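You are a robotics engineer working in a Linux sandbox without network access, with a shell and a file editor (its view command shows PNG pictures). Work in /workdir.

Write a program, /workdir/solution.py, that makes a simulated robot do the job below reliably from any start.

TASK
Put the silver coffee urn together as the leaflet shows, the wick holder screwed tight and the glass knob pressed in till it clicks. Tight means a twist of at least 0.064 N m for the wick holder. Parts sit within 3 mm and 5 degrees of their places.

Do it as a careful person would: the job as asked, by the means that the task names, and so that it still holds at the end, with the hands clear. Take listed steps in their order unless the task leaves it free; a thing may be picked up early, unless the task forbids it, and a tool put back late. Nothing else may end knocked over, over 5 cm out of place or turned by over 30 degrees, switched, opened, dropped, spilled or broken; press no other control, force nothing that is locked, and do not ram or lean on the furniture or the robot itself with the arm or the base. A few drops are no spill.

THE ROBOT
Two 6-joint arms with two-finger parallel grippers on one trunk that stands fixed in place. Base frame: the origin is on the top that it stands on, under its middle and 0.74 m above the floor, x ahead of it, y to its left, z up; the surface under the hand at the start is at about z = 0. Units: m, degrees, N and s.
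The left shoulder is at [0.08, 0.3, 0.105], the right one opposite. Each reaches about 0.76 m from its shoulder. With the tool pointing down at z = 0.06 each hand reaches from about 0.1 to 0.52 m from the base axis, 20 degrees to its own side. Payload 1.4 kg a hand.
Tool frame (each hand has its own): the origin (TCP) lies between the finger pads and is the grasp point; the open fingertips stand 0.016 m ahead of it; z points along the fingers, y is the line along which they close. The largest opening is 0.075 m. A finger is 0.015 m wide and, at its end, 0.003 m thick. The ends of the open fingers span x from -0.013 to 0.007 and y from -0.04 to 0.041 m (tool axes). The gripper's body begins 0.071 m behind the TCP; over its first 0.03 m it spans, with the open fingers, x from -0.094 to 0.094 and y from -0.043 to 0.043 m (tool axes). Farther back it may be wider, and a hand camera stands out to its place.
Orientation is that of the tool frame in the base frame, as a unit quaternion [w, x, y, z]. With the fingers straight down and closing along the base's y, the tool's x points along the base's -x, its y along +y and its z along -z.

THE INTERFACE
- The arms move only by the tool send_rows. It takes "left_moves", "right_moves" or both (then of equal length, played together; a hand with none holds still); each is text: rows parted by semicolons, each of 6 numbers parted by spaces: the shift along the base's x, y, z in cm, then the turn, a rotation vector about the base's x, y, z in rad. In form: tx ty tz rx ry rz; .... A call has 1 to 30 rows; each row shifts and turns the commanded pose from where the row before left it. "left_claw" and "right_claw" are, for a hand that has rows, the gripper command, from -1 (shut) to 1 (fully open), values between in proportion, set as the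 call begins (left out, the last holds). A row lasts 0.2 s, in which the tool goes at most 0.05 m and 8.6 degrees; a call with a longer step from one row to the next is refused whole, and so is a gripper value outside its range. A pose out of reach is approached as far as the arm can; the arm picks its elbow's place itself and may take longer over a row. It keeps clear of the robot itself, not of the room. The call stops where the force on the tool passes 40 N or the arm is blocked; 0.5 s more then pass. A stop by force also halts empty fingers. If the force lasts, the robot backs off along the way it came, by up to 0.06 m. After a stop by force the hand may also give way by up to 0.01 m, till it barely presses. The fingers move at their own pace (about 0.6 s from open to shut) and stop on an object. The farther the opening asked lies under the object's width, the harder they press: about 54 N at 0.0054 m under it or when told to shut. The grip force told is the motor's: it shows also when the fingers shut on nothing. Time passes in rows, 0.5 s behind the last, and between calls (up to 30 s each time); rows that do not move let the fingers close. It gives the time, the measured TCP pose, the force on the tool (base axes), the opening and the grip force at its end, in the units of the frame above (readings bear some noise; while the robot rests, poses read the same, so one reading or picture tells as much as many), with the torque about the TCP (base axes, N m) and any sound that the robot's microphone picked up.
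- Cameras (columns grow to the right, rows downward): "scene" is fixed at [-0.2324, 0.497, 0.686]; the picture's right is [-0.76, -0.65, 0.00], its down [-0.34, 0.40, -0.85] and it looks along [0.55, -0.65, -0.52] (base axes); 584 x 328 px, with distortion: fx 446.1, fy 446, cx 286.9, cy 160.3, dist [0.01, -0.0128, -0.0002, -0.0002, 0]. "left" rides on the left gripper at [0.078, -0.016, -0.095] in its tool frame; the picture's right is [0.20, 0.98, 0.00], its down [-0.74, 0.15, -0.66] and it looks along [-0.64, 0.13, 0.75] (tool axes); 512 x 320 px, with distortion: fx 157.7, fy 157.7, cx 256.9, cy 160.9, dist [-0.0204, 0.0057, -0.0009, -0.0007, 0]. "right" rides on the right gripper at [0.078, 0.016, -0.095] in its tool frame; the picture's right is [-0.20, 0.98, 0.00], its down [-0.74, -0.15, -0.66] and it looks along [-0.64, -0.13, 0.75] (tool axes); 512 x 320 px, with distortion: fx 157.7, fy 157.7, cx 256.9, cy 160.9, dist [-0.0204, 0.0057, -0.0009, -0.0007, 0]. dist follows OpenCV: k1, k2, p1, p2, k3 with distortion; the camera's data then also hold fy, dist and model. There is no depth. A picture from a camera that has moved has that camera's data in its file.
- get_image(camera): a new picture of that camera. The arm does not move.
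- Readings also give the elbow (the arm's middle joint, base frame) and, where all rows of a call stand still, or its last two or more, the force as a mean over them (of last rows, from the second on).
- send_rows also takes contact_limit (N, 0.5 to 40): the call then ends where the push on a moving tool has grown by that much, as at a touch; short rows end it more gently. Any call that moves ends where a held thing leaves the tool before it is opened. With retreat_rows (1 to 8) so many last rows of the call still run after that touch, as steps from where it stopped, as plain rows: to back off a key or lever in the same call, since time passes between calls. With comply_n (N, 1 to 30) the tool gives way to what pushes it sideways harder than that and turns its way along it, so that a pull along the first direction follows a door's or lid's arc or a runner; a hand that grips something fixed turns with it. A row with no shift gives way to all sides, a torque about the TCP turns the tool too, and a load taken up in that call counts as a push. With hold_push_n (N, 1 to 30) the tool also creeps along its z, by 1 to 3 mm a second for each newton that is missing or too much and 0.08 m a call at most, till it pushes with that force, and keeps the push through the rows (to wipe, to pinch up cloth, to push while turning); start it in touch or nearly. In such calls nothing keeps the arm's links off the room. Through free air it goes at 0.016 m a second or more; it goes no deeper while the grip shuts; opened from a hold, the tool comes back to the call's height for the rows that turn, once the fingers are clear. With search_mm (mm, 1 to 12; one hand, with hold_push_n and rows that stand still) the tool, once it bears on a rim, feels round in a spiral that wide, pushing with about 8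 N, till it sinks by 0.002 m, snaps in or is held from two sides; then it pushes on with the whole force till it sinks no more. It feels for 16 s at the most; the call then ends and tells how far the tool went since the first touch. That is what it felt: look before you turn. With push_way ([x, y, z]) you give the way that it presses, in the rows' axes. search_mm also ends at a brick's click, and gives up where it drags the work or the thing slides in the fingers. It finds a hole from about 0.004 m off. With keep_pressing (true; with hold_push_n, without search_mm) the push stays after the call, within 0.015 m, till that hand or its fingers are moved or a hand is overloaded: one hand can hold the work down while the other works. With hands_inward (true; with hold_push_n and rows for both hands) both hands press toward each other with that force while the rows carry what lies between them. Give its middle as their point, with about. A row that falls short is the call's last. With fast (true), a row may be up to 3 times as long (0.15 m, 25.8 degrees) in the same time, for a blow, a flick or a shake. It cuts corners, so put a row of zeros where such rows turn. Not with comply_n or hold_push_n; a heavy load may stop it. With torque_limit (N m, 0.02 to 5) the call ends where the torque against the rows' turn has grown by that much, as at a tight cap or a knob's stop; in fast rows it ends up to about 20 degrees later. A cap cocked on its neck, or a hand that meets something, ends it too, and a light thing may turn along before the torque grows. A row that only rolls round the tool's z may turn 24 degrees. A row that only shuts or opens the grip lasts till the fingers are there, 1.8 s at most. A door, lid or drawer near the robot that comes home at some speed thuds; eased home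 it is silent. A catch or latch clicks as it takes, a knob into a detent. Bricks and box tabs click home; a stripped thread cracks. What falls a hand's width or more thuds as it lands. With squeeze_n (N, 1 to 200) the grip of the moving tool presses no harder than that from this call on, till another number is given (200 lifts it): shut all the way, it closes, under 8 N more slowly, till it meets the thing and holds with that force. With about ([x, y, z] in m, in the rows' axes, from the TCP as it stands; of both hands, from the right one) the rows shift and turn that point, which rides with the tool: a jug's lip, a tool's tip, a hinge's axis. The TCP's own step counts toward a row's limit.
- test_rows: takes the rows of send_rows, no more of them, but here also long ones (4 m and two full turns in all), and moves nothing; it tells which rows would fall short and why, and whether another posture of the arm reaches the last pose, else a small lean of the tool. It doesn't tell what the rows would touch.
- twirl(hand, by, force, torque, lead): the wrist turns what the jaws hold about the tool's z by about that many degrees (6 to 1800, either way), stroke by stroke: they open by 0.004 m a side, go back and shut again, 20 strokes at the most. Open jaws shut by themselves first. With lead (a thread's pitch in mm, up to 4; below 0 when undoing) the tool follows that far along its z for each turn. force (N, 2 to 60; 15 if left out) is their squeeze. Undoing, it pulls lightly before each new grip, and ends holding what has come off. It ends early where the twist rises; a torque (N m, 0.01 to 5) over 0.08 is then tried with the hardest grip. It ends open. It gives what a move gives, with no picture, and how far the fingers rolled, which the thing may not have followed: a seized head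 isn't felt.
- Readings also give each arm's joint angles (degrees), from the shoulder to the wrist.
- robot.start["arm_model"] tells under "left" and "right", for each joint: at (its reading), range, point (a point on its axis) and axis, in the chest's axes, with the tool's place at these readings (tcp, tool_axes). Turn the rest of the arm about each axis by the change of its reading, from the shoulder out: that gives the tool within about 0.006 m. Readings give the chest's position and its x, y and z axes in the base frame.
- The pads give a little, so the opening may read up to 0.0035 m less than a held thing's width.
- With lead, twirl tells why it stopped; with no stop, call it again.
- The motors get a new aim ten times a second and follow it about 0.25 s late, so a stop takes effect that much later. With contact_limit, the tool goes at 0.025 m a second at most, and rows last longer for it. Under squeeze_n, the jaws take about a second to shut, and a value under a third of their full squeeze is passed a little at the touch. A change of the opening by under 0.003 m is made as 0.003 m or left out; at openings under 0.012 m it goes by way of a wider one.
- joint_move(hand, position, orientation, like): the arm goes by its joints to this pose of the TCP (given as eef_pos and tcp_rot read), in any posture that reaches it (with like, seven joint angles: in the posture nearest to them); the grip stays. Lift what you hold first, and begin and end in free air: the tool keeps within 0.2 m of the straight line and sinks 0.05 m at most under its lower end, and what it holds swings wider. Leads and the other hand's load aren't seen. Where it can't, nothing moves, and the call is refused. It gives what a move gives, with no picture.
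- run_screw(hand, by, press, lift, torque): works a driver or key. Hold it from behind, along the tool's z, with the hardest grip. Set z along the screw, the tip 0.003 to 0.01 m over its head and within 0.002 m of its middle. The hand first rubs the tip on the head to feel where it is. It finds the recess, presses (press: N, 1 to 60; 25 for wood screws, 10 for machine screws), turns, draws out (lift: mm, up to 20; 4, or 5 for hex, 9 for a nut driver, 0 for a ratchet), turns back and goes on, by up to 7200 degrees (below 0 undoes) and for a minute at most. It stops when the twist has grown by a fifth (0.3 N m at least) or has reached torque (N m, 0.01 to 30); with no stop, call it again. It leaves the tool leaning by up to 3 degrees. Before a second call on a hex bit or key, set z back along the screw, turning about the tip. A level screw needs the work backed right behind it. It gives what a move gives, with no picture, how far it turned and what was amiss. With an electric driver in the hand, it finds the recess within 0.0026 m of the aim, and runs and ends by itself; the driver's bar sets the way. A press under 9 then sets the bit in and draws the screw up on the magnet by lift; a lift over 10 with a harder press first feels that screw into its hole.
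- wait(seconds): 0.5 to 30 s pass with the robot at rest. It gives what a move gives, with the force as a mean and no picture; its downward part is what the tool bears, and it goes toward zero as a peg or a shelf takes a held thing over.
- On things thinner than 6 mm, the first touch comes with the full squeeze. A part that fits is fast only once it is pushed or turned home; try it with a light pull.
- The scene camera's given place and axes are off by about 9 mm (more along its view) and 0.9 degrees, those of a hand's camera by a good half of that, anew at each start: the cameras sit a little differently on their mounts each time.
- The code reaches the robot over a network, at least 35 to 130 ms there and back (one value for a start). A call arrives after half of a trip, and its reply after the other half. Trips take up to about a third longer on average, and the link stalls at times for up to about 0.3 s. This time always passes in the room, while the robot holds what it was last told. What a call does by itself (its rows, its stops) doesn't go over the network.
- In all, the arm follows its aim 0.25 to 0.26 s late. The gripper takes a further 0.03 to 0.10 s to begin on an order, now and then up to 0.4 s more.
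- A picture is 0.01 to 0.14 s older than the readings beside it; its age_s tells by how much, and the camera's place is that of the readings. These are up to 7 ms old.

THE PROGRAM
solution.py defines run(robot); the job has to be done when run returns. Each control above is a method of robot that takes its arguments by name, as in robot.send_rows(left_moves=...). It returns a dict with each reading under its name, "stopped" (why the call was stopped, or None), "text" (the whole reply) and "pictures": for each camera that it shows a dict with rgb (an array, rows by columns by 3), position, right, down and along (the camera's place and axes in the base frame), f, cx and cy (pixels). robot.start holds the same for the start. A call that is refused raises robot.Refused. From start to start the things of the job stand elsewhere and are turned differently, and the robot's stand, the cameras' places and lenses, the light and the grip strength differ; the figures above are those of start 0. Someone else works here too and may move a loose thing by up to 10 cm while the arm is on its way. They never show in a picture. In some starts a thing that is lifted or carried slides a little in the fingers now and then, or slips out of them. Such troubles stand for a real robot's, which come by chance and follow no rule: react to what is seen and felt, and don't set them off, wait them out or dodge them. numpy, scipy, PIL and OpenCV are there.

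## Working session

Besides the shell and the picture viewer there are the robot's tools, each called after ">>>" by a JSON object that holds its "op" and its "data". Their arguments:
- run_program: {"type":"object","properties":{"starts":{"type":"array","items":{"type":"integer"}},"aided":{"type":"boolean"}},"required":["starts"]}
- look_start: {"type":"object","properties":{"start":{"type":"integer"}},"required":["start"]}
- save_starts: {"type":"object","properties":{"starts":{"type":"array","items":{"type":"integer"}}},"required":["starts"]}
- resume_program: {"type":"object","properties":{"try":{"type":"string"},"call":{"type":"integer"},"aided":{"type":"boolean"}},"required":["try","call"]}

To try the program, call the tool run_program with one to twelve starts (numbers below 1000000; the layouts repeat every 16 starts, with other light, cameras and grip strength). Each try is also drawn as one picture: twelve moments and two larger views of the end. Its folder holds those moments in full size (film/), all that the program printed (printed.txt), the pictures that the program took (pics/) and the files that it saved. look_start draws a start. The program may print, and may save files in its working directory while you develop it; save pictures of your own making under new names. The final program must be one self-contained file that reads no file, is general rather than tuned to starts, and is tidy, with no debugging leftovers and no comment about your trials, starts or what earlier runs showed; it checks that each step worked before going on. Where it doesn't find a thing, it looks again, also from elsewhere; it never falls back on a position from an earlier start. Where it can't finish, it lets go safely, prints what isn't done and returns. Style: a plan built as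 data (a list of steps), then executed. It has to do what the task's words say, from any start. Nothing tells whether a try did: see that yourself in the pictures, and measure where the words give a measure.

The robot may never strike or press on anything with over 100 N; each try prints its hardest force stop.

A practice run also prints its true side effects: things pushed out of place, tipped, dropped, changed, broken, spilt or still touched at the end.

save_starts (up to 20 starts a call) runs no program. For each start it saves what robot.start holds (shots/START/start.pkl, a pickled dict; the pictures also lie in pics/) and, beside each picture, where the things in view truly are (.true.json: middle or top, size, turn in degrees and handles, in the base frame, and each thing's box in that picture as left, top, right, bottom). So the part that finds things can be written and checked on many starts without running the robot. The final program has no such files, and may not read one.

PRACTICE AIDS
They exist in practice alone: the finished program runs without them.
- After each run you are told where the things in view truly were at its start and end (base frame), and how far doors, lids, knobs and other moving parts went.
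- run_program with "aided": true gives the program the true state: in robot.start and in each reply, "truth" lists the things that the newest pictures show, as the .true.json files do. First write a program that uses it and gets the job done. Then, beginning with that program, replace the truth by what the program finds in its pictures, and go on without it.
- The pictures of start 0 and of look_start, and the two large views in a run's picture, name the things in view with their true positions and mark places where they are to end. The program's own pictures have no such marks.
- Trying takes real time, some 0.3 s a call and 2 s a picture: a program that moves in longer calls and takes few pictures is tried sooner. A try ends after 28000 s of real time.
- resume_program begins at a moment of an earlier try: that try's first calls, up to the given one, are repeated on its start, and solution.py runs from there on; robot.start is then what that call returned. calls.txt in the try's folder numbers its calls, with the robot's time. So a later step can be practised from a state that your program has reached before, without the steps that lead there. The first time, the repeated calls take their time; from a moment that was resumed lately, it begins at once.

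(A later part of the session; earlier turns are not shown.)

```bash
cd /workdir/dev && cat plan.py; cat x1.py x6.py
```

```text
from scene import *  #DEV

# ----------------------------------------------------------------- planning
Grip = namedtuple("Grip", "span height depth offset pitch squeeze")
# In mm: the width gripped, the height of the grip on the part, how far past the TCP it lies on the pads and how far
# from the part's axis; then the best pitch of the fingers (degrees) and the squeeze (N).
GRIPS = {
    "burner": Grip(44.8, 12.5, 11.5, 0, 5, 30),
    "wick holder": Grip(26, 6.5, 12, 0, 0, 30),
    "stand": Grip(5.5, 56, 5, 33.2, 10, 200),
    "pot": Grip(3.2, 81, 3, 41.3, 20, 200),
    "stem": Grip(5.2, 81, 8, 0, 35, 200),
    "basket": Grip(13, 25, 8, 0, 30, 200),
    "spreader": Grip(13, 10.5, 12, 0, 20, 200),
    "lid": Grip(26.6, 29.5, 12, 0, 25, 200),
    "knob": Grip(26.6, 15, 11, 0, 25, 30),
}
HOVER, LEEWAY = 0.045, 0.015


def opening(name, slack=0.014):
    return GRIPS[name].span / 1000 + slack


def carried(hand):
    return (hand.held, hand.hold) if hand.held else None


def route(scene, hand, goal, width):
    """Legs of joint angles that lead to the goal clear of everything."""
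    start, load = hand.joints, carried(hand)
    needed = np.minimum(np.minimum(scene.gaps(hand, [start], width, load), scene.gaps(hand, [goal], width, load)) - 0.002, LEEWAY)

    def free(a, b):
        return np.all(scene.gaps(hand, hand.arc(a, b, 0.015), width, load) >= needed) and hand.allows(a, b)

    def length(*stops):
        return np.linalg.norm(np.diff(stops, axis=0) * (3, 3, 3, 1.5, 1, 0.7), axis=1).sum()

    if free(start, goal):
        return [goal]
    random, vias = np.random.default_rng(0), []
    for _ in range(400):
        near = hand.pose_at(start + random.uniform(-0.2, 1.2) * (goal - start))
        heading = hand.bearing(near[:3, 3]) + random.normal(0, 10)
        place = arm_base(hand.name) * (1, 1, 0) + rot("z", heading) @ (random.uniform(0.17, 0.38), 0, random.uniform(0.12, 0.35))
        joints = hand.solve(frame(tool_axes(heading + random.normal(0, 25), random.uniform(0, 55)), place), 3)
        if joints is not None and np.all(scene.gaps(hand, [joints], width, load) >= needed):
            vias.append(joints)
    for via in sorted(vias, key=lambda via: length(start, via, goal))[:80]:
        if free(start, via) and free(via, goal):
            return [via, goal]
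    outward = [via for via in sorted(vias, key=lambda via: length(start, via))[:60] if free(start, via)]
    inward = [via for via in sorted(vias, key=lambda via: length(via, goal))[:60] if free(via, goal)]
    for first, second in sorted(product(outward, inward), key=lambda pair: length(start, *pair, goal))[:200]:
        if free(first, second):
            return [first, second, goal]
    raise Trouble(f"the {hand.name} arm has no clear way")


def strain(scene, hand, tool, rise, width, load=None, ignore=()):
    """How awkward it is for the hand to come straight down to a pose; infinite if it can't."""
    path = [hand.solve(lifted(tool, height), 2.5) for height in (rise, 0)]
    if any(joints is None for joints in path):
        return np.inf
    path = hand.line(lifted(tool, rise), tool, 0.012)
    gaps = scene.gaps(hand, path, width, load, ignore) if path else np.zeros(1)
    if gaps.min() < 0.0005:
        return np.inf
    crowding = np.sum(np.maximum(1 - gaps / 0.015, 0)**2)
    return 3 * crowding + 2 * max(1 - min(map(hand.room, path)) / 10, 0)**2 + (path[-1][4] / 45)**2 + (path[-1][5] / 100)**2


def allowed(hand, tool, rise):
    """Whether the robot would let the hand come down to a pose, with a little to spare."""
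    inward = -0.004 * rot("z", hand.bearing(tool[:3, 3]))[:, 0]
    ends = [hand.solve(frame(None, inward + height * UP) @ tool, 0) for height in (rise, -0.004)]
    return all(joints is not None for joints in ends) and hand.allows(*ends)


def grasp_pose(name, spin, pitch, side):
    """The tool's pose in the part's frame."""
    grip = GRIPS[name]
    on_part = frame(rot("z", spin)) @ frame(tool_axes(0, pitch), (0, side * grip.offset / 1000, grip.height / 1000))
    return on_part @ frame(None, (0.001, 0, -grip.depth / 1000))


def best_placing(scene, hand, name, hold, targets, rise):
    """The least strain of setting a part down at one of the targets, and that target."""
    others = Scene()
    others.poses, others.table = {n: p for n, p in scene.poses.items() if n != name}, scene.table
    costs = [strain(others, hand, target @ inverse(hold), rise, opening(name, 0.009)) for target in targets]
    for k in np.argsort(costs):
        if costs[k] < np.inf and allowed(hand, targets[k] @ inverse(hold), rise):
            return costs[k], targets[k]
    return np.inf, None


def best_grasp(scene, hand, name, targets, rise):
    """The grasp that suits both taking a part and setting it down at one of the targets, or None."""
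    grip, pose, options = GRIPS[name], scene.poses[name], []
    if slant(pose) < 35:
        pitches, spins = grip.pitch + np.arange(-15, 21, 5), np.arange(0, 360, 10)
    else:
        lowest = np.degrees(np.arctan2(-pose[2, 1], -pose[2, 0]))
        pitches, spins = np.arange(-60, 101, 10), lowest + np.array([0, 180])
    for side, pitch in product((1, -1) if grip.offset else (1,), pitches):
        grasps = [grasp_pose(name, spin, pitch, side) for spin in spins]
        costs = [strain(scene, hand, pose @ grasp, HOVER, opening(name)) + np.log1p(((pitch - grip.pitch) / 15)**2) for grasp in grasps]
        options += [(costs[k], grasps[k]) for k in np.argsort(costs)[:8] if costs[k] < np.inf]
    best = np.inf, None
    for cost, grasp in sorted(options, key=lambda option: option[0]):
        if cost < best[0] - 0.3 and allowed(hand, pose @ grasp, HOVER):
            total = cost + best_placing(scene, hand, name, inverse(grasp), targets, rise)[0]
            best = (total, grasp) if total < best[0] else best
    return best[1]


def stations(scene, hand, name, wishes, width, nearest):
    """Joint angles from which the hand's camera has a good look at a part, one set for each wished turn and pitch."""
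    shape, pose, options = SHAPES[name], scene.poses[name], []
    top = middle_of(name, pose) + 0.3 * shape.height * UP
    marks = apply(pose, shape.skin[::len(shape.skin) // 25])
    for turn, pitch in product(range(-105, 106, 15), range(-40, 60, 10)):
        axes = tool_axes(hand.bearing(top) + turn, pitch)
        for distance in nearest + np.array([0, 0.012, 0.025, 0.05, 0.08]):
            joints = hand.solve(frame(axes, top - distance * axes[:, 2]), 3)
            if joints is not None and scene.gaps(hand, [joints], width).min() > LEEWAY:
                eye = (hand.pose_at(joints) @ hand.model.mount)[:3, 3]
                hidden = np.any([other.blocks(apply(inverse(place), marks), apply(inverse(place), eye)) for other, place in scene.screens(name)
                                 if np.linalg.norm(place[:2, 3] - top[:2]) < 0.15] + [np.zeros(len(marks), bool)], 0)
                options.append((turn, pitch, 4 * hidden.mean() + 15 * distance, joints))
                break
    chosen = []
    for turn, pitch in wishes:
        options.sort(key=lambda option: option[2] + ((option[0] - turn) / 20)**2 + ((option[1] - pitch) / 20)**2)
        while options and not allowed(hand, hand.pose_at(options[0][3]), 0.004):
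            options.pop(0)
        if not options:
            raise Trouble(f"the {hand.name} hand can't get a look at the {name}")
        chosen.append(options.pop(0)[3])
    return chosen
def run(robot):
    job, _ = begin(robot)
    try:
        job.survey(); checkpoint(job, 'survey')
        for action, name in PLAN:
            job.perform(action, name); checkpoint(job, action + ' ' + name)
        for hand in job.hands: job.park(hand)
        note('DONE')
    except Exception: note(traceback.format_exc()[-1200:])
def knob_trials(job, count):
    scene = job.scene; name = 'knob'; rng = np.random.default_rng(int(abs(scene.poses['plinth'][0, 3]) * 1e6)); out = []
    peek(name); off = middle_of(name, scene.poses[name]) - SPY.truth[TRUE[name]]['centre']
    home = scene.poses['plinth'][1, 3] < -0.2
    for k in range(count):
        try:
            peek(name); c = np.array(SPY.truth[TRUE[name]]['centre']) + off
            scene.poses[name] = frame(None, c - 0.0135 * UP); hand = job.hands_by_distance(c)[0]; job.engage(hand); views = []
            for q in stations(scene, hand, name, ((-65, 40), (-20, 40), (25, 40), (70, 40), (0, 10), (0, -30)), WIDEST, 0.016):
                job.go(hand, q, WIDEST); views.append(hand.look())
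            fit = Fit(SHAPES[name], scene.poses[name], views, np.r_[[0.01] * 3, [1e-4] * 3], scene.screens(name)); fit = Fit(SHAPES[name], fit.pose, views, np.r_[[0.01] * 3, [1e-4] * 3], scene.screens(name))
            note_fit(job, 'trial', name, fit, views, scene.poses[name])
            if fit.score > 0.25: off = middle_of(name, fit.pose) - SPY.truth[TRUE[name]]['centre']
            c = np.array(SPY.truth[TRUE[name]]['centre']) + off; scene.poses[name] = frame(None, c - 0.0135 * UP)
            table = scene.table; scene.table = min(table, c[2] - 0.0135 - BOARD)
            way = rng.choice([-1, 1], p=[0.3, 0.7])
            def pick(point, wish, rise):
                opts = []
                for t in range(300):
                    pitch = rng.uniform(-40, 48); tool = frame(tool_axes(hand.bearing(point) + rng.normal(0, 35), pitch), point) @ frame(None, (0.001, 0, -0.011))
                    if strain(scene, hand, tool, rise, 0.046, ignore=[name]) < 5: opts.append((abs(pitch - wish), tool))
                return next(t for _, t in sorted(opts, key=lambda o: o[0]) if allowed(hand, t, rise))
            tool = pick(c, -35 if way > 0 else 45, 0.04)
            job.go(hand, hand.reach(lifted(tool, 0.04)), 0.046); hand.settle(tool, 0.001, 2); hand.grip(0.0, squeeze_n=30); w = hand.width
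            job.move(hand, lifted(tool, 0.03))
            bare = rng.random() < 0.25 and not home
            spot = (np.array([0.3, -0.32, 0.0135]) + rng.uniform(-1, 1, 3) * (0.04, 0.02, 0) if bare else np.array([0.3, -0.545 if home else -0.15, 0.0215]) + rng.uniform(-1, 1, 3) * (0.06, 0.06, 0)) + (off[0], off[1], table)
            scene.table = min(table, spot[2] - 0.0135 - BOARD); scene.poses.pop(name)
            goal = pick(spot, rng.uniform(20, 48) if way > 0 else rng.uniform(-40, 0), 0.03); scene.table = table
            job.go(hand, hand.reach(lifted(goal, 0.03))); views = [hand.look()]
            hand.settle(lifted(goal, 0.006), 0.001, 2); left = job.descend(hand, goal, 0.006); hand.ease(); hand.grip(0.046); job.move(hand, lifted(goal, 0.04)); hand.trim = np.zeros(6)
            note('TRIAL width %.1f' % (w * 1000), 'pitch %.0f -> %.0f' % (180 - slant(tool), 180 - slant(goal)), 'left %.1f' % (left * 1000), truth_of(name))
        except Exception: note(traceback.format_exc()[-600:])
def run(robot):
    job, _ = begin(robot)
    try:
        job.survey(); checkpoint(job, 'survey')
        for action, name in PLAN[:-2]:
            job.perform(action, name); checkpoint(job, action + ' ' + name)
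        note('DONE')
    except Exception: note(traceback.format_exc()[-1200:])
    try: knob_trials(job, 7)
    except Exception: note(traceback.format_exc()[-1200:])
```

```bash
cd /workdir/dev && cat job.py
```

```text
from plan import *  #DEV

# ------------------------------------------------------------------ the job
PLAN = [
    ("place", "burner"),
    ("place", "wick holder"),
    ("screw", "wick holder"),
    ("place", "stand"),
    ("place", "pot"),
    ("place", "stem"),
    ("place", "basket"),
    ("place", "spreader"),
    ("place", "lid"),
    ("place", "knob"),
    ("press", "knob"),
]
Seat = namedtuple("Seat", "base height entry clear")
# The part that gives a seat its place. Then, in mm: the seat's height over that part's foot, the lift from the seat
# at which the close fit begins, and the lift at which the part is free to move sideways.
SEATS = {
    "burner": Seat("plinth", 8, 6, 6),
    "wick holder": Seat("burner", 25.3, 5, 5),
    "stand": Seat("plinth", 8, 6, 44),
    "pot": Seat("stand", 55.7, 5, 5),
    "stem": Seat("pot", 5.5, 9, 83),
    "basket": Seat("pot", 45.5, 49, 49),
    "spreader": Seat("pot", 77.8, 17, 17),
    "lid": Seat("pot", 82.7, 5, 12),
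    "knob": Seat("lid", 28, 5, 5),
}
THREAD, PITCH, TIGHT, ROLL_FRICTION = 720, 0.002, 0.064, 0.065
PROBES = [np.zeros(3)] + [radius * rot("z", angle)[0] for radius, count in ((0.0014, 6), (0.0027, 8)) for angle in np.arange(count) * 360 / count]
# Tool poses about an arm's base: degrees inward, radius, height, then turn, pitch and roll of the tool.
SWEEP = [(0, 0.30, 0.155, 0, 6), (-20, 0.29, 0.16, 20, 8), (-25, 0.20, 0.165, 10, 3), (0, 0.18, 0.165, 0, 3), (25, 0.18, 0.165, 0, 3),
         (50, 0.19, 0.165, -5, 3), (55, 0.29, 0.16, -15, 8), (28, 0.30, 0.16, 0, 8), (28, 0.30, 0.20, -25, 25), (50, 0.32, 0.22, -45, 35, 10),
         (55, 0.26, 0.26, -35, 42, -20), (30, 0.24, 0.28, -10, 42, -25), (5, 0.23, 0.25, 25, 35, -10), (-15, 0.26, 0.22, 40, 35, 15),
         (-5, 0.32, 0.2, 25, 50, 30), (10, 0.31, 0.28, 0, 55, 10), (35, 0.34, 0.2, -15, 55, -15), (20, 0.26, 0.18, 10, 25, 20)]
OUTER_SWEEP = [(-65, 0.29, 0.16, 20, 8), (-45, 0.2, 0.165, 0, 3), (-40, 0.29, 0.16, -10, 8)]
PARKING = [(-20, 0.2, 0.17, 0, 5), (-45, 0.22, 0.17, 0, 5), (45, 0.22, 0.17, 0, 5), (-60, 0.22, 0.17, 0, 5)]
IN_HAND = np.array([0.001, 0.001, 0.001, 0.03, 0.04, 0.03])
FINGERTIP = np.array([0.004, 0.0, 0.016])
ATTEMPTS = 6


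class Job:
    def __init__(self, robot):
        self.link, self.scene = Link(robot), Scene()
        self.hands, self.built = list(self.link.hands.values()), ["plinth"]
        self.last_seen, self.spots, self.turned = {}, [], 0

    # -- getting about

    def go(self, hand, joints, width=None):
        for stop in route(self.scene, hand, joints, max(width or 0, hand.width)):
            hand.follow(hand.arc(hand.joints, stop), width=width)

    def move(self, hand, goal):
        """Straight to a pose, the last of the way slowly."""
        gap = pose_gap(hand.tool, goal)[:3]
        if np.linalg.norm(gap) > 0.03:
            hand.steer(frame(None, 0.01 * unit(gap)) @ goal)
        return hand.glide(goal)

    def park(self, hand):
        for place in PARKING:
            joints = hand.solve(hand.polar(*place))
            if joints is not None and self.scene.gaps(hand, [joints], hand.width).min() > 0.04:
                if np.abs(joints - hand.joints).max() > 2:
                    self.go(hand, joints)
                return

    def engage(self, hand):
        """Leaves the room to one hand."""
        for other in self.hands:
            if other is not hand:
                self.park(other)

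    def hands_by_distance(self, point):
        return sorted(self.hands, key=lambda hand: np.linalg.norm(point - arm_base(hand.name)))

    def back_off(self, hand):
        """Straight up until the hand and its load are clear, or as far as the arm can."""
        start, goal = hand.tool, None
        for height in np.arange(0.02, 0.13, 0.005):
            joints = hand.solve(lifted(start, height))
            if joints is None:
                break
            goal = lifted(start, height)
            if self.scene.gaps(hand, [joints], hand.width, carried(hand)).min() > LEEWAY:
                break
        if goal is not None:
            hand.steer(goal)

    # -- looking

    def survey(self):
        views = []
        for hand in self.hands:
            inward = -SIDE[hand.name] * hand.bearing(hand.tool[:3, 3])
            sweep = [(inward, 0.28, 0.16, 0, 6)] + OUTER_SWEEP * int(inward < -45) + SWEEP
            for k, place in enumerate(sweep):
                hand.follow(hand.arc(hand.joints, hand.solve(hand.polar(*place), -5)), width=WIDEST)
                if k > 0:
                    views.append(hand.look())
            hand.follow(hand.arc(hand.joints, hand.solve(hand.polar(*PARKING[0]))))
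        counts = calibrate([hand.model for hand in self.hands], views)
        note("calibrated", counts)  #LOG
        scene, tiles = self.scene, tiles_over(views, *WORK_AREA)
        plinth = scene.search("plinth", views, tiles, (-0.008, -0.003, 0.003, 0.008))
        if not plinth:
            raise Trouble("the plinth is not to be seen")
        scene.poses["plinth"], scene.table = plinth.pose, plinth.pose[2, 3]
        for name in BY_SIZE:
            fit = scene.search(name, views, tiles, [scene.table + BOARD])
            if fit:
                scene.poses[name] = fit.pose
        self.spots = [pose[:3, 3] for name, pose in scene.poses.items() if name != "plinth" and slant(pose) < 4]
        note_survey(self, views)  #LOG

    def search_round(self, name, views, point, reach):
        tiles = tiles_over(views, point[:2] - reach, point[:2] + reach)
        return self.scene.search(name, views, tiles, [self.scene.table + BOARD * level for level in (0, 1)])

    def find(self, name):
        """Looks for a lost part, from near the place where it was last seen and then from everywhere."""
        point, views = self.last_seen.get(name, self.scene.poses["plinth"][:3, 3]), []
        for hand in self.hands_by_distance(point):
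            self.engage(hand)
            stops = [hand.solve(hand.polar(*place)) for place in SWEEP + OUTER_SWEEP[1:]]
            stops = [q for q in stops if q is not None and self.scene.gaps(hand, [q], WIDEST).min() > 0.03]
            stops.sort(key=lambda q: np.linalg.norm(hand.pose_at(q)[:3, 3] - point))
            for k, joints in enumerate(stops, 1):
                self.go(hand, joints, WIDEST)
                views.append(hand.look())
                if k in (4, 9, len(stops)):
                    fit = self.search_round(name, views, point, 0.1 + 0.02 * len(views))
                    if fit:
                        self.scene.poses[name] = fit.pose
                        return
        raise Trouble(f"the {name} is not to be seen")

    def lose(self, name):
        self.last_seen[name] = self.scene.poses.pop(name)[:3, 3]

    def close_views(self, hand, name):
        views, width = [], opening(name)
        for joints in sorted(stations(self.scene, hand, name, ((-40, 15), (40, 15)), width, 0.04 + 0.5 * SHAPES[name].radius), key=lambda q: np.linalg.norm(q - hand.joints)):
            self.go(hand, joints, width)
            views.append(hand.look())
        return views

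    def measure(self, name, views):
        """Fits a part near where it is believed to be; tells how well it fits."""
        pose = self.scene.poses[name]
        fit = self.scene.fit(name, self.scene.variants(name, pose), views)
        if name in FOLD:
            fit.pose = fit_turn(SHAPES[name], fit.pose, views, range(0, FOLD[name], 3))
        note_fit(self, "inspect", name, fit, views, pose)  #LOG
        if fit.score > CONVINCING:
            self.scene.poses[name] = fit.pose
        return fit.score

    def locate(self, name, hand=None):
        """Takes a close look at a part, wherever it has got to; returns the hand that did."""
        for _ in range(3):
            if name not in self.scene.poses:
                self.find(name)
            before = middle_of(name, self.scene.poses[name])
            looker = hand or self.hands_by_distance(before)[0]
            self.engage(looker)
            views = self.close_views(looker, name)
            score = self.measure(name, views)
            other = self.search_round(name, views, before, 0.11) if score < 0.45 else None
            if other and other.score > score + 0.03:
                self.scene.poses[name] = other.pose
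            elif score <= CONVINCING:
                self.lose(name)
                continue
            if np.linalg.norm(middle_of(name, self.scene.poses[name]) - before) < 0.015:
                return looker
        raise Trouble(f"the {name} can't be made out")

    def check_hold(self, hand, view):
        """Sees how the part now lies in the fingers."""
        name = hand.held
        if not hand.holds(name):
            raise Trouble(f"the {name} has slipped out")
        pad = frame(None, (0, 0, GRIPS[name].depth / 1000))
        slides = [np.eye(4)] + [pad @ frame(rot("y", angle), (0, 0, way)) @ inverse(pad)
                                for angle, way in ((0, 0.002), (0, 0.004), (0, 0.007), (-4, 0), (4, 0), (-9, 0), (9, 0), (-16, 0), (16, 0))]
        screens, eye = self.scene.screens(name), hand.model.mount
        if len(outline(SHAPES[name], hand.hold, view, eye, screens)[0]) < 0.6 * len(outline(SHAPES[name], hand.hold, view, eye)[0]):
            return
        fits = [Fit(SHAPES[name], slide @ hand.hold, [view], IN_HAND, screens, held=True) for slide in slides]
        fit = max(fits, key=lambda fit: fit.score - 0.04 * (fit is not fits[0]))
        note_fit(self, "held", name, fit, [view], hand.hold)  #LOG
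        if fit.score > 0.25:
            hand.hold = fit.pose

    def resight(self, hand, target):
        """Corrects the hold, the place of the urn and so the target, from a picture taken with the next part in hand."""
        scene, base, view = self.scene, SEATS[hand.held].base, hand.look()
        self.check_hold(hand, view)
        screens = scene.screens(base) + [(SHAPES[hand.held], view.tool @ hand.hold)]
        fit = Fit(SHAPES[base], scene.poses[base], [view], KNOWN, screens)
        note_fit(self, "base", base, fit, [view], scene.poses[base])  #LOG
        if fit.score < 0.25:
            raise Trouble(f"the {base} is not where it was")
        self.shift_urn(middle_of(base, fit.pose) - middle_of(base, scene.poses[base]))
        target[:3, 3] = self.targets(hand.held)[0][:3, 3]

    def shift_urn(self, shift):
        for name in self.built:
            self.scene.poses[name] = frame(None, shift) @ self.scene.poses[name]

    # -- handling

    def targets(self, name):
        """The poses, turned about the urn's axis, in which a part is home."""
        seat = SEATS[name]
        entry = self.scene.poses[seat.base] @ frame(None, (seat.height + seat.entry) / 1000 * UP)
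        home = lifted(levelled(entry), -seat.entry / 1000)
        return [home @ frame(rot("z", turn)) for turn in range(0, 360, 90 if name == "pot" else 10)]

    def free_spots(self, name):
        """Upright poses on the places where parts have stood."""
        poses = [frame(None, spot) for spot in self.spots]
        return [pose @ frame(rot("z", turn)) for pose in poses if not self.scene.taken(name, pose) for turn in range(0, 360, 30)]

    def close_on(self, hand, name, grasp):
        scene = self.scene
        self.go(hand, hand.reach(lifted(scene.poses[name] @ grasp, HOVER)), opening(name))
        hand.glide(lifted(scene.poses[name] @ grasp, 0.02))
        view = hand.look()
        fit = Fit(SHAPES[name], scene.poses[name], [view], KNOWN, scene.screens(name))
        note_fit(self, "hover", name, fit, [view], scene.poses[name])  #LOG
        if fit.score < 0.25:
            raise Trouble(f"the {name} is not where it was")
        scene.poses[name] = fit.pose
        hand.settle(fit.pose @ grasp, 0.0008, 3)
        hand.grip(0.0, squeeze_n=GRIPS[name].squeeze)
        if not hand.holds(name):
            raise Trouble(f"the fingers have missed the {name}")

    def take(self, hand, name, grasp):
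        note("grasp", name, hand.name, hand.solve(self.scene.poses[name] @ grasp), "pitch %.0f" % (180 - slant(grasp)))  #LOG
        self.close_on(hand, name, grasp)
        hand.held, hand.hold = name, inverse(hand.tool) @ self.scene.poses.pop(name)
        hand.hold[1, 3], self.link.sounds = inverse(grasp)[1, 3], ""
        self.back_off(hand)
        self.check_hold(hand, hand.look())

    def carry(self, hand, targets, rise):
        """Brings the held part over the most convenient of the targets, and returns that one."""
        cost, target = best_placing(self.scene, hand, hand.held, hand.hold, targets, rise)
        if cost == np.inf:
            raise Trouble(f"the {hand.name} hand can't set the {hand.held} down")
        note("placing", hand.held, round(cost, 2), hand.solve(target @ inverse(hand.hold)))  #LOG
        self.go(hand, hand.reach(lifted(target, rise) @ inverse(hand.hold)))
        return target

    def descend(self, hand, goal, lift, entry=0.0):
        """Lowers the hand from a lift over the goal until its load is borne; returns the lift that is left."""
        firm = 0.003 + 0.02 * MASS.get(hand.held, 0)
        while lift > -0.012 - firm:
            lift -= 0.005 if lift > entry - 0.004 or lift < 0.004 else min(0.014, lift + 0.001)
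            borne = -hand.glide(lifted(goal, lift))[2] > firm
            note_gap(hand, goal)  #LOG
            if borne:
                break
        return hand.tool[2, 3] - goal[2, 3]

    def insert(self, hand, target):
        """Lowers the held part into its seat, and feels round for the seat if the part stands on a rim."""
        name = hand.held
        entry = SEATS[name].entry / 1000
        for offset in PROBES:
            goal = frame(None, offset) @ target @ inverse(hand.hold)
            hand.settle(lifted(goal, entry + 0.003), 0.0005)
            note_gap(hand, goal)  #LOG
            left = self.descend(hand, goal, entry + 0.003, entry)
            note("LEFT", name, offset * 1000, round(left * 1000, 1))  #LOG
            if left < min(0.55 * entry, 0.005):
                return
            self.move(hand, lifted(goal, entry + 0.003))
        raise Trouble(f"the {name} doesn't go into its seat")

    def let_go(self, hand):
        name = hand.held
        hand.ease()
        self.scene.poses[name], hand.held, hand.trim = hand.tool @ hand.hold, None, np.zeros(6)
        hand.grip(opening(name, 0.009))
        self.back_off(hand)

    def set_aside(self, hand, targets):
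        goal = self.carry(hand, targets, 0.025) @ inverse(hand.hold)
        hand.settle(lifted(goal, 0.006), 0.001, 3)
        self.descend(hand, goal, 0.006)
        self.let_go(hand)

    def seated(self, name):
        seat, pose = SEATS[name], self.scene.poses[name]
        home = self.scene.poses[seat.base] @ frame(None, seat.height / 1000 * UP)
        gap = middle_of(name, pose) - middle_of(name, home)
        note_seat(self, name, seat.base, gap, slant(pose, home))  #LOG
        return np.linalg.norm(gap[:2]) < 0.004 and gap[2] < 0.0035 and slant(pose, home) < 3 + 0.1 / SHAPES[name].radius

    # -- the steps

    def fetch(self, name, rise):
        """Takes a part so that it can be put in; returns the hand, or None if the part is home already."""
        for _ in range(3):
            hand = self.locate(name)
            if self.seated(name):
                return None
            grasp = best_grasp(self.scene, hand, name, self.targets(name), rise)
            if grasp is not None:
                self.take(hand, name, grasp)
                return hand
            self.stand_up(hand, name)
        raise Trouble(f"the {name} can't be taken the right way")

    def place(self, name):
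        rise, entry = SEATS[name].clear / 1000 + 0.015, SEATS[name].entry / 1000
        hand = self.fetch(name, rise)
        if hand:
            target = self.carry(hand, self.targets(name), rise)
            self.resight(hand, target)
            self.move(hand, lifted(target, entry + 0.004) @ inverse(hand.hold))
            self.resight(hand, target)
            checkpoint(self, name + " brought", target=target)  #LOG
            self.insert(hand, target)
            self.let_go(hand)
            views = self.close_views(hand, name)
            if self.measure(name, views) <= CONVINCING or not self.seated(name):
                raise Trouble(f"the {name} doesn't sit right")
        self.built.append(name)

    def stand_up(self, hand, name):
        """Sets a part down where and how it is easier to take."""
        scene, spots = self.scene, self.free_spots(name)
        pose = scene.poses[name]
        as_it_lies = [spot @ frame(pose[:3, :3], (0, 0, pose[2, 3] - apply(pose, SHAPES[name].skin)[:, 2].min())) for spot in spots]
        outward = [pose for pose in as_it_lies if unit(pose[:2, 2]) @ unit((pose[:3, 3] - arm_base(hand.name))[:2]) > 0.9]
        for targets in (spots, outward):
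            grasp = best_grasp(scene, hand, name, targets, 0.025) if targets else None
            if grasp is not None:
                self.take(hand, name, grasp)
                return self.set_aside(hand, targets)
        raise Trouble(f"there is no way to take the {name}")

    def screw(self, name):
        """Turns the part on, stroke by stroke. A push gives the loose burner the friction to take the twist."""
        scene = self.scene
        hand = self.hands_by_distance(scene.poses[name][:3, 3])[0]
        axis = frame(rot("z", hand.bearing(scene.poses[name][:3, 3])), self.targets(name)[0][:3, 3])
        total = self.turned

        def tool(angle, total):
            return lifted(axis, -PITCH * min(total, THREAD) / 360) @ grasp_pose(name, angle, 0, 1)

        free = [strain(scene, hand, tool(angle, THREAD), 0.03, opening(name, 0.01), ignore=self.built) < np.inf for angle in range(-80, 81, 10)]
        first, last = 10 * ((free[8:] + [False]).index(False) - 1), -10 * ((free[8::-1] + [False]).index(False) - 1)
        if first - last < 60:
            raise Trouble(f"the {hand.name} hand has no room to turn the {name}")
        self.engage(hand)
        self.go(hand, hand.reach(lifted(tool(first, total), 0.03)), opening(name, 0.01))
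        while total < THREAD + 900:
            hand.settle(tool(first, total), 0.001, 3)
            hand.grip(0.0, squeeze_n=200)
            if not hand.holds(name):
                raise Trouble(f"the fingers have missed the {name}")
            push = 6 if total < THREAD - 150 else 16 + max(total - THREAD - 200, 0) / 60
            offset, twists = hand.motors - hand.reach(tool(first, total)), []
            hand.send([hand.motors + hand.leaning(hand.motors, push * share) for share in (0.25, 0.5, 0.75, 1)])
            stride = 20 if push > 6 else first - last
            for angle in range(first, last, -stride):
                turn = min(stride, angle - last)
                path = [hand.reach(tool(angle - a, total + a)) + offset for a in np.linspace(0, turn, turn // 6 + 2)[1:]]
                hand.send([motors + hand.leaning(motors, push) for motors in path])
                total = self.turned = total + turn
                twists.append(hand.twist - ROLL_FRICTION)
                tight = len(twists) >= 4 and np.median(twists[-4:]) > 2 * TIGHT
                if tight:
                    break
            note("stroke", total, push, np.round(twists, 2).tolist(), pose_gap(hand.tool, tool(last, total))[:3] * 1000)  #LOG
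            peek(name, "burner")  #LOG
            hand.ease()
            hand.grip(opening(name, 0.01))
            if tight:
                print(f"the {name} is tight: {np.median(twists[-4:]):.2f} N m after {total} degrees")
                scene.poses[name] = lifted(axis, -PITCH * THREAD / 360)
                return self.back_off(hand)
            hand.follow([hand.reach(tool(a, total)) for a in np.linspace(last, first, (first - last) // 7 + 2)[1:]])
        raise Trouble(f"the {name} doesn't get tight")

    def press(self, name):
        """Pushes on the part's top with shut fingers, ever harder, until it clicks."""
        scene = self.scene
        top = apply(self.targets(name)[0], SHAPES[name].height * UP)
        options = [(strain(scene, hand, tool, 0.025, 0.0, ignore=[name]) + (pitch / 20)**2, hand, tool)
                   for hand in [min(self.hands, key=lambda hand: np.linalg.norm(hand.tool[:3, 3] - top))] for pitch in range(10, 55, 5)
                   for tool in [frame(tool_axes(hand.bearing(top), pitch), top) @ frame(None, -FINGERTIP)]]
        cost, hand, goal = min(options, key=lambda option: option[0])
        if cost == np.inf:
            raise Trouble(f"no hand can press the {name}")
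        self.go(hand, hand.reach(lifted(goal, 0.025)), 0.0)
        hand.settle(lifted(goal, 0.005), 0.0007)
        left = self.descend(hand, goal, 0.005)
        note("TOUCH", round(left * 1000, 1), hand.joints, 180 - slant(goal))  #LOG
        if abs(left) > 0.005:
            raise Trouble(f"the fingers have missed the {name}")
        motors = hand.motors.copy()
        for push in range(4, 38, 3):
            hand.send([motors + hand.leaning(motors, push - less) for less in (1.5, 0)])
            note("N", push); note_gap(hand, goal)  #LOG
            if "snap" in self.link.sounds or "click" in self.link.sounds:
                print(f"the {name} has clicked in at about {push} N")
                break
        else:
            raise Trouble(f"the {name} doesn't click")
        hand.ease()
        self.back_off(hand)
        peek(name, "lid")  #LOG

    def recover(self):
        """Frees the hands after a trouble; what one still holds is set down."""
        for hand in self.hands:
            if hand.held and not hand.holds(hand.held):
                self.last_seen[hand.held], hand.held = (hand.tool @ hand.hold)[:3, 3], None
            if self.scene.gaps(hand, [hand.joints], hand.width, carried(hand)).min() < LEEWAY:
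                hand.ease()
                if not hand.held and hand.width > 0.002:
                    hand.grip(hand.width + 0.008)
                self.back_off(hand)
            if hand.held:
                self.set_aside(hand, self.free_spots(hand.held))

    def perform(self, action, name):
        for attempt in range(ATTEMPTS):
            try:
                if attempt:
                    self.recover()
                return getattr(self, action)(name)
            except Trouble as trouble:
                print(f"{action} {name}: {trouble}")
                note("TROUBLE", action, name, trouble); peek(name); checkpoint(self, "trouble")  #LOG
        raise Trouble(f"{ATTEMPTS} attempts have failed")
```

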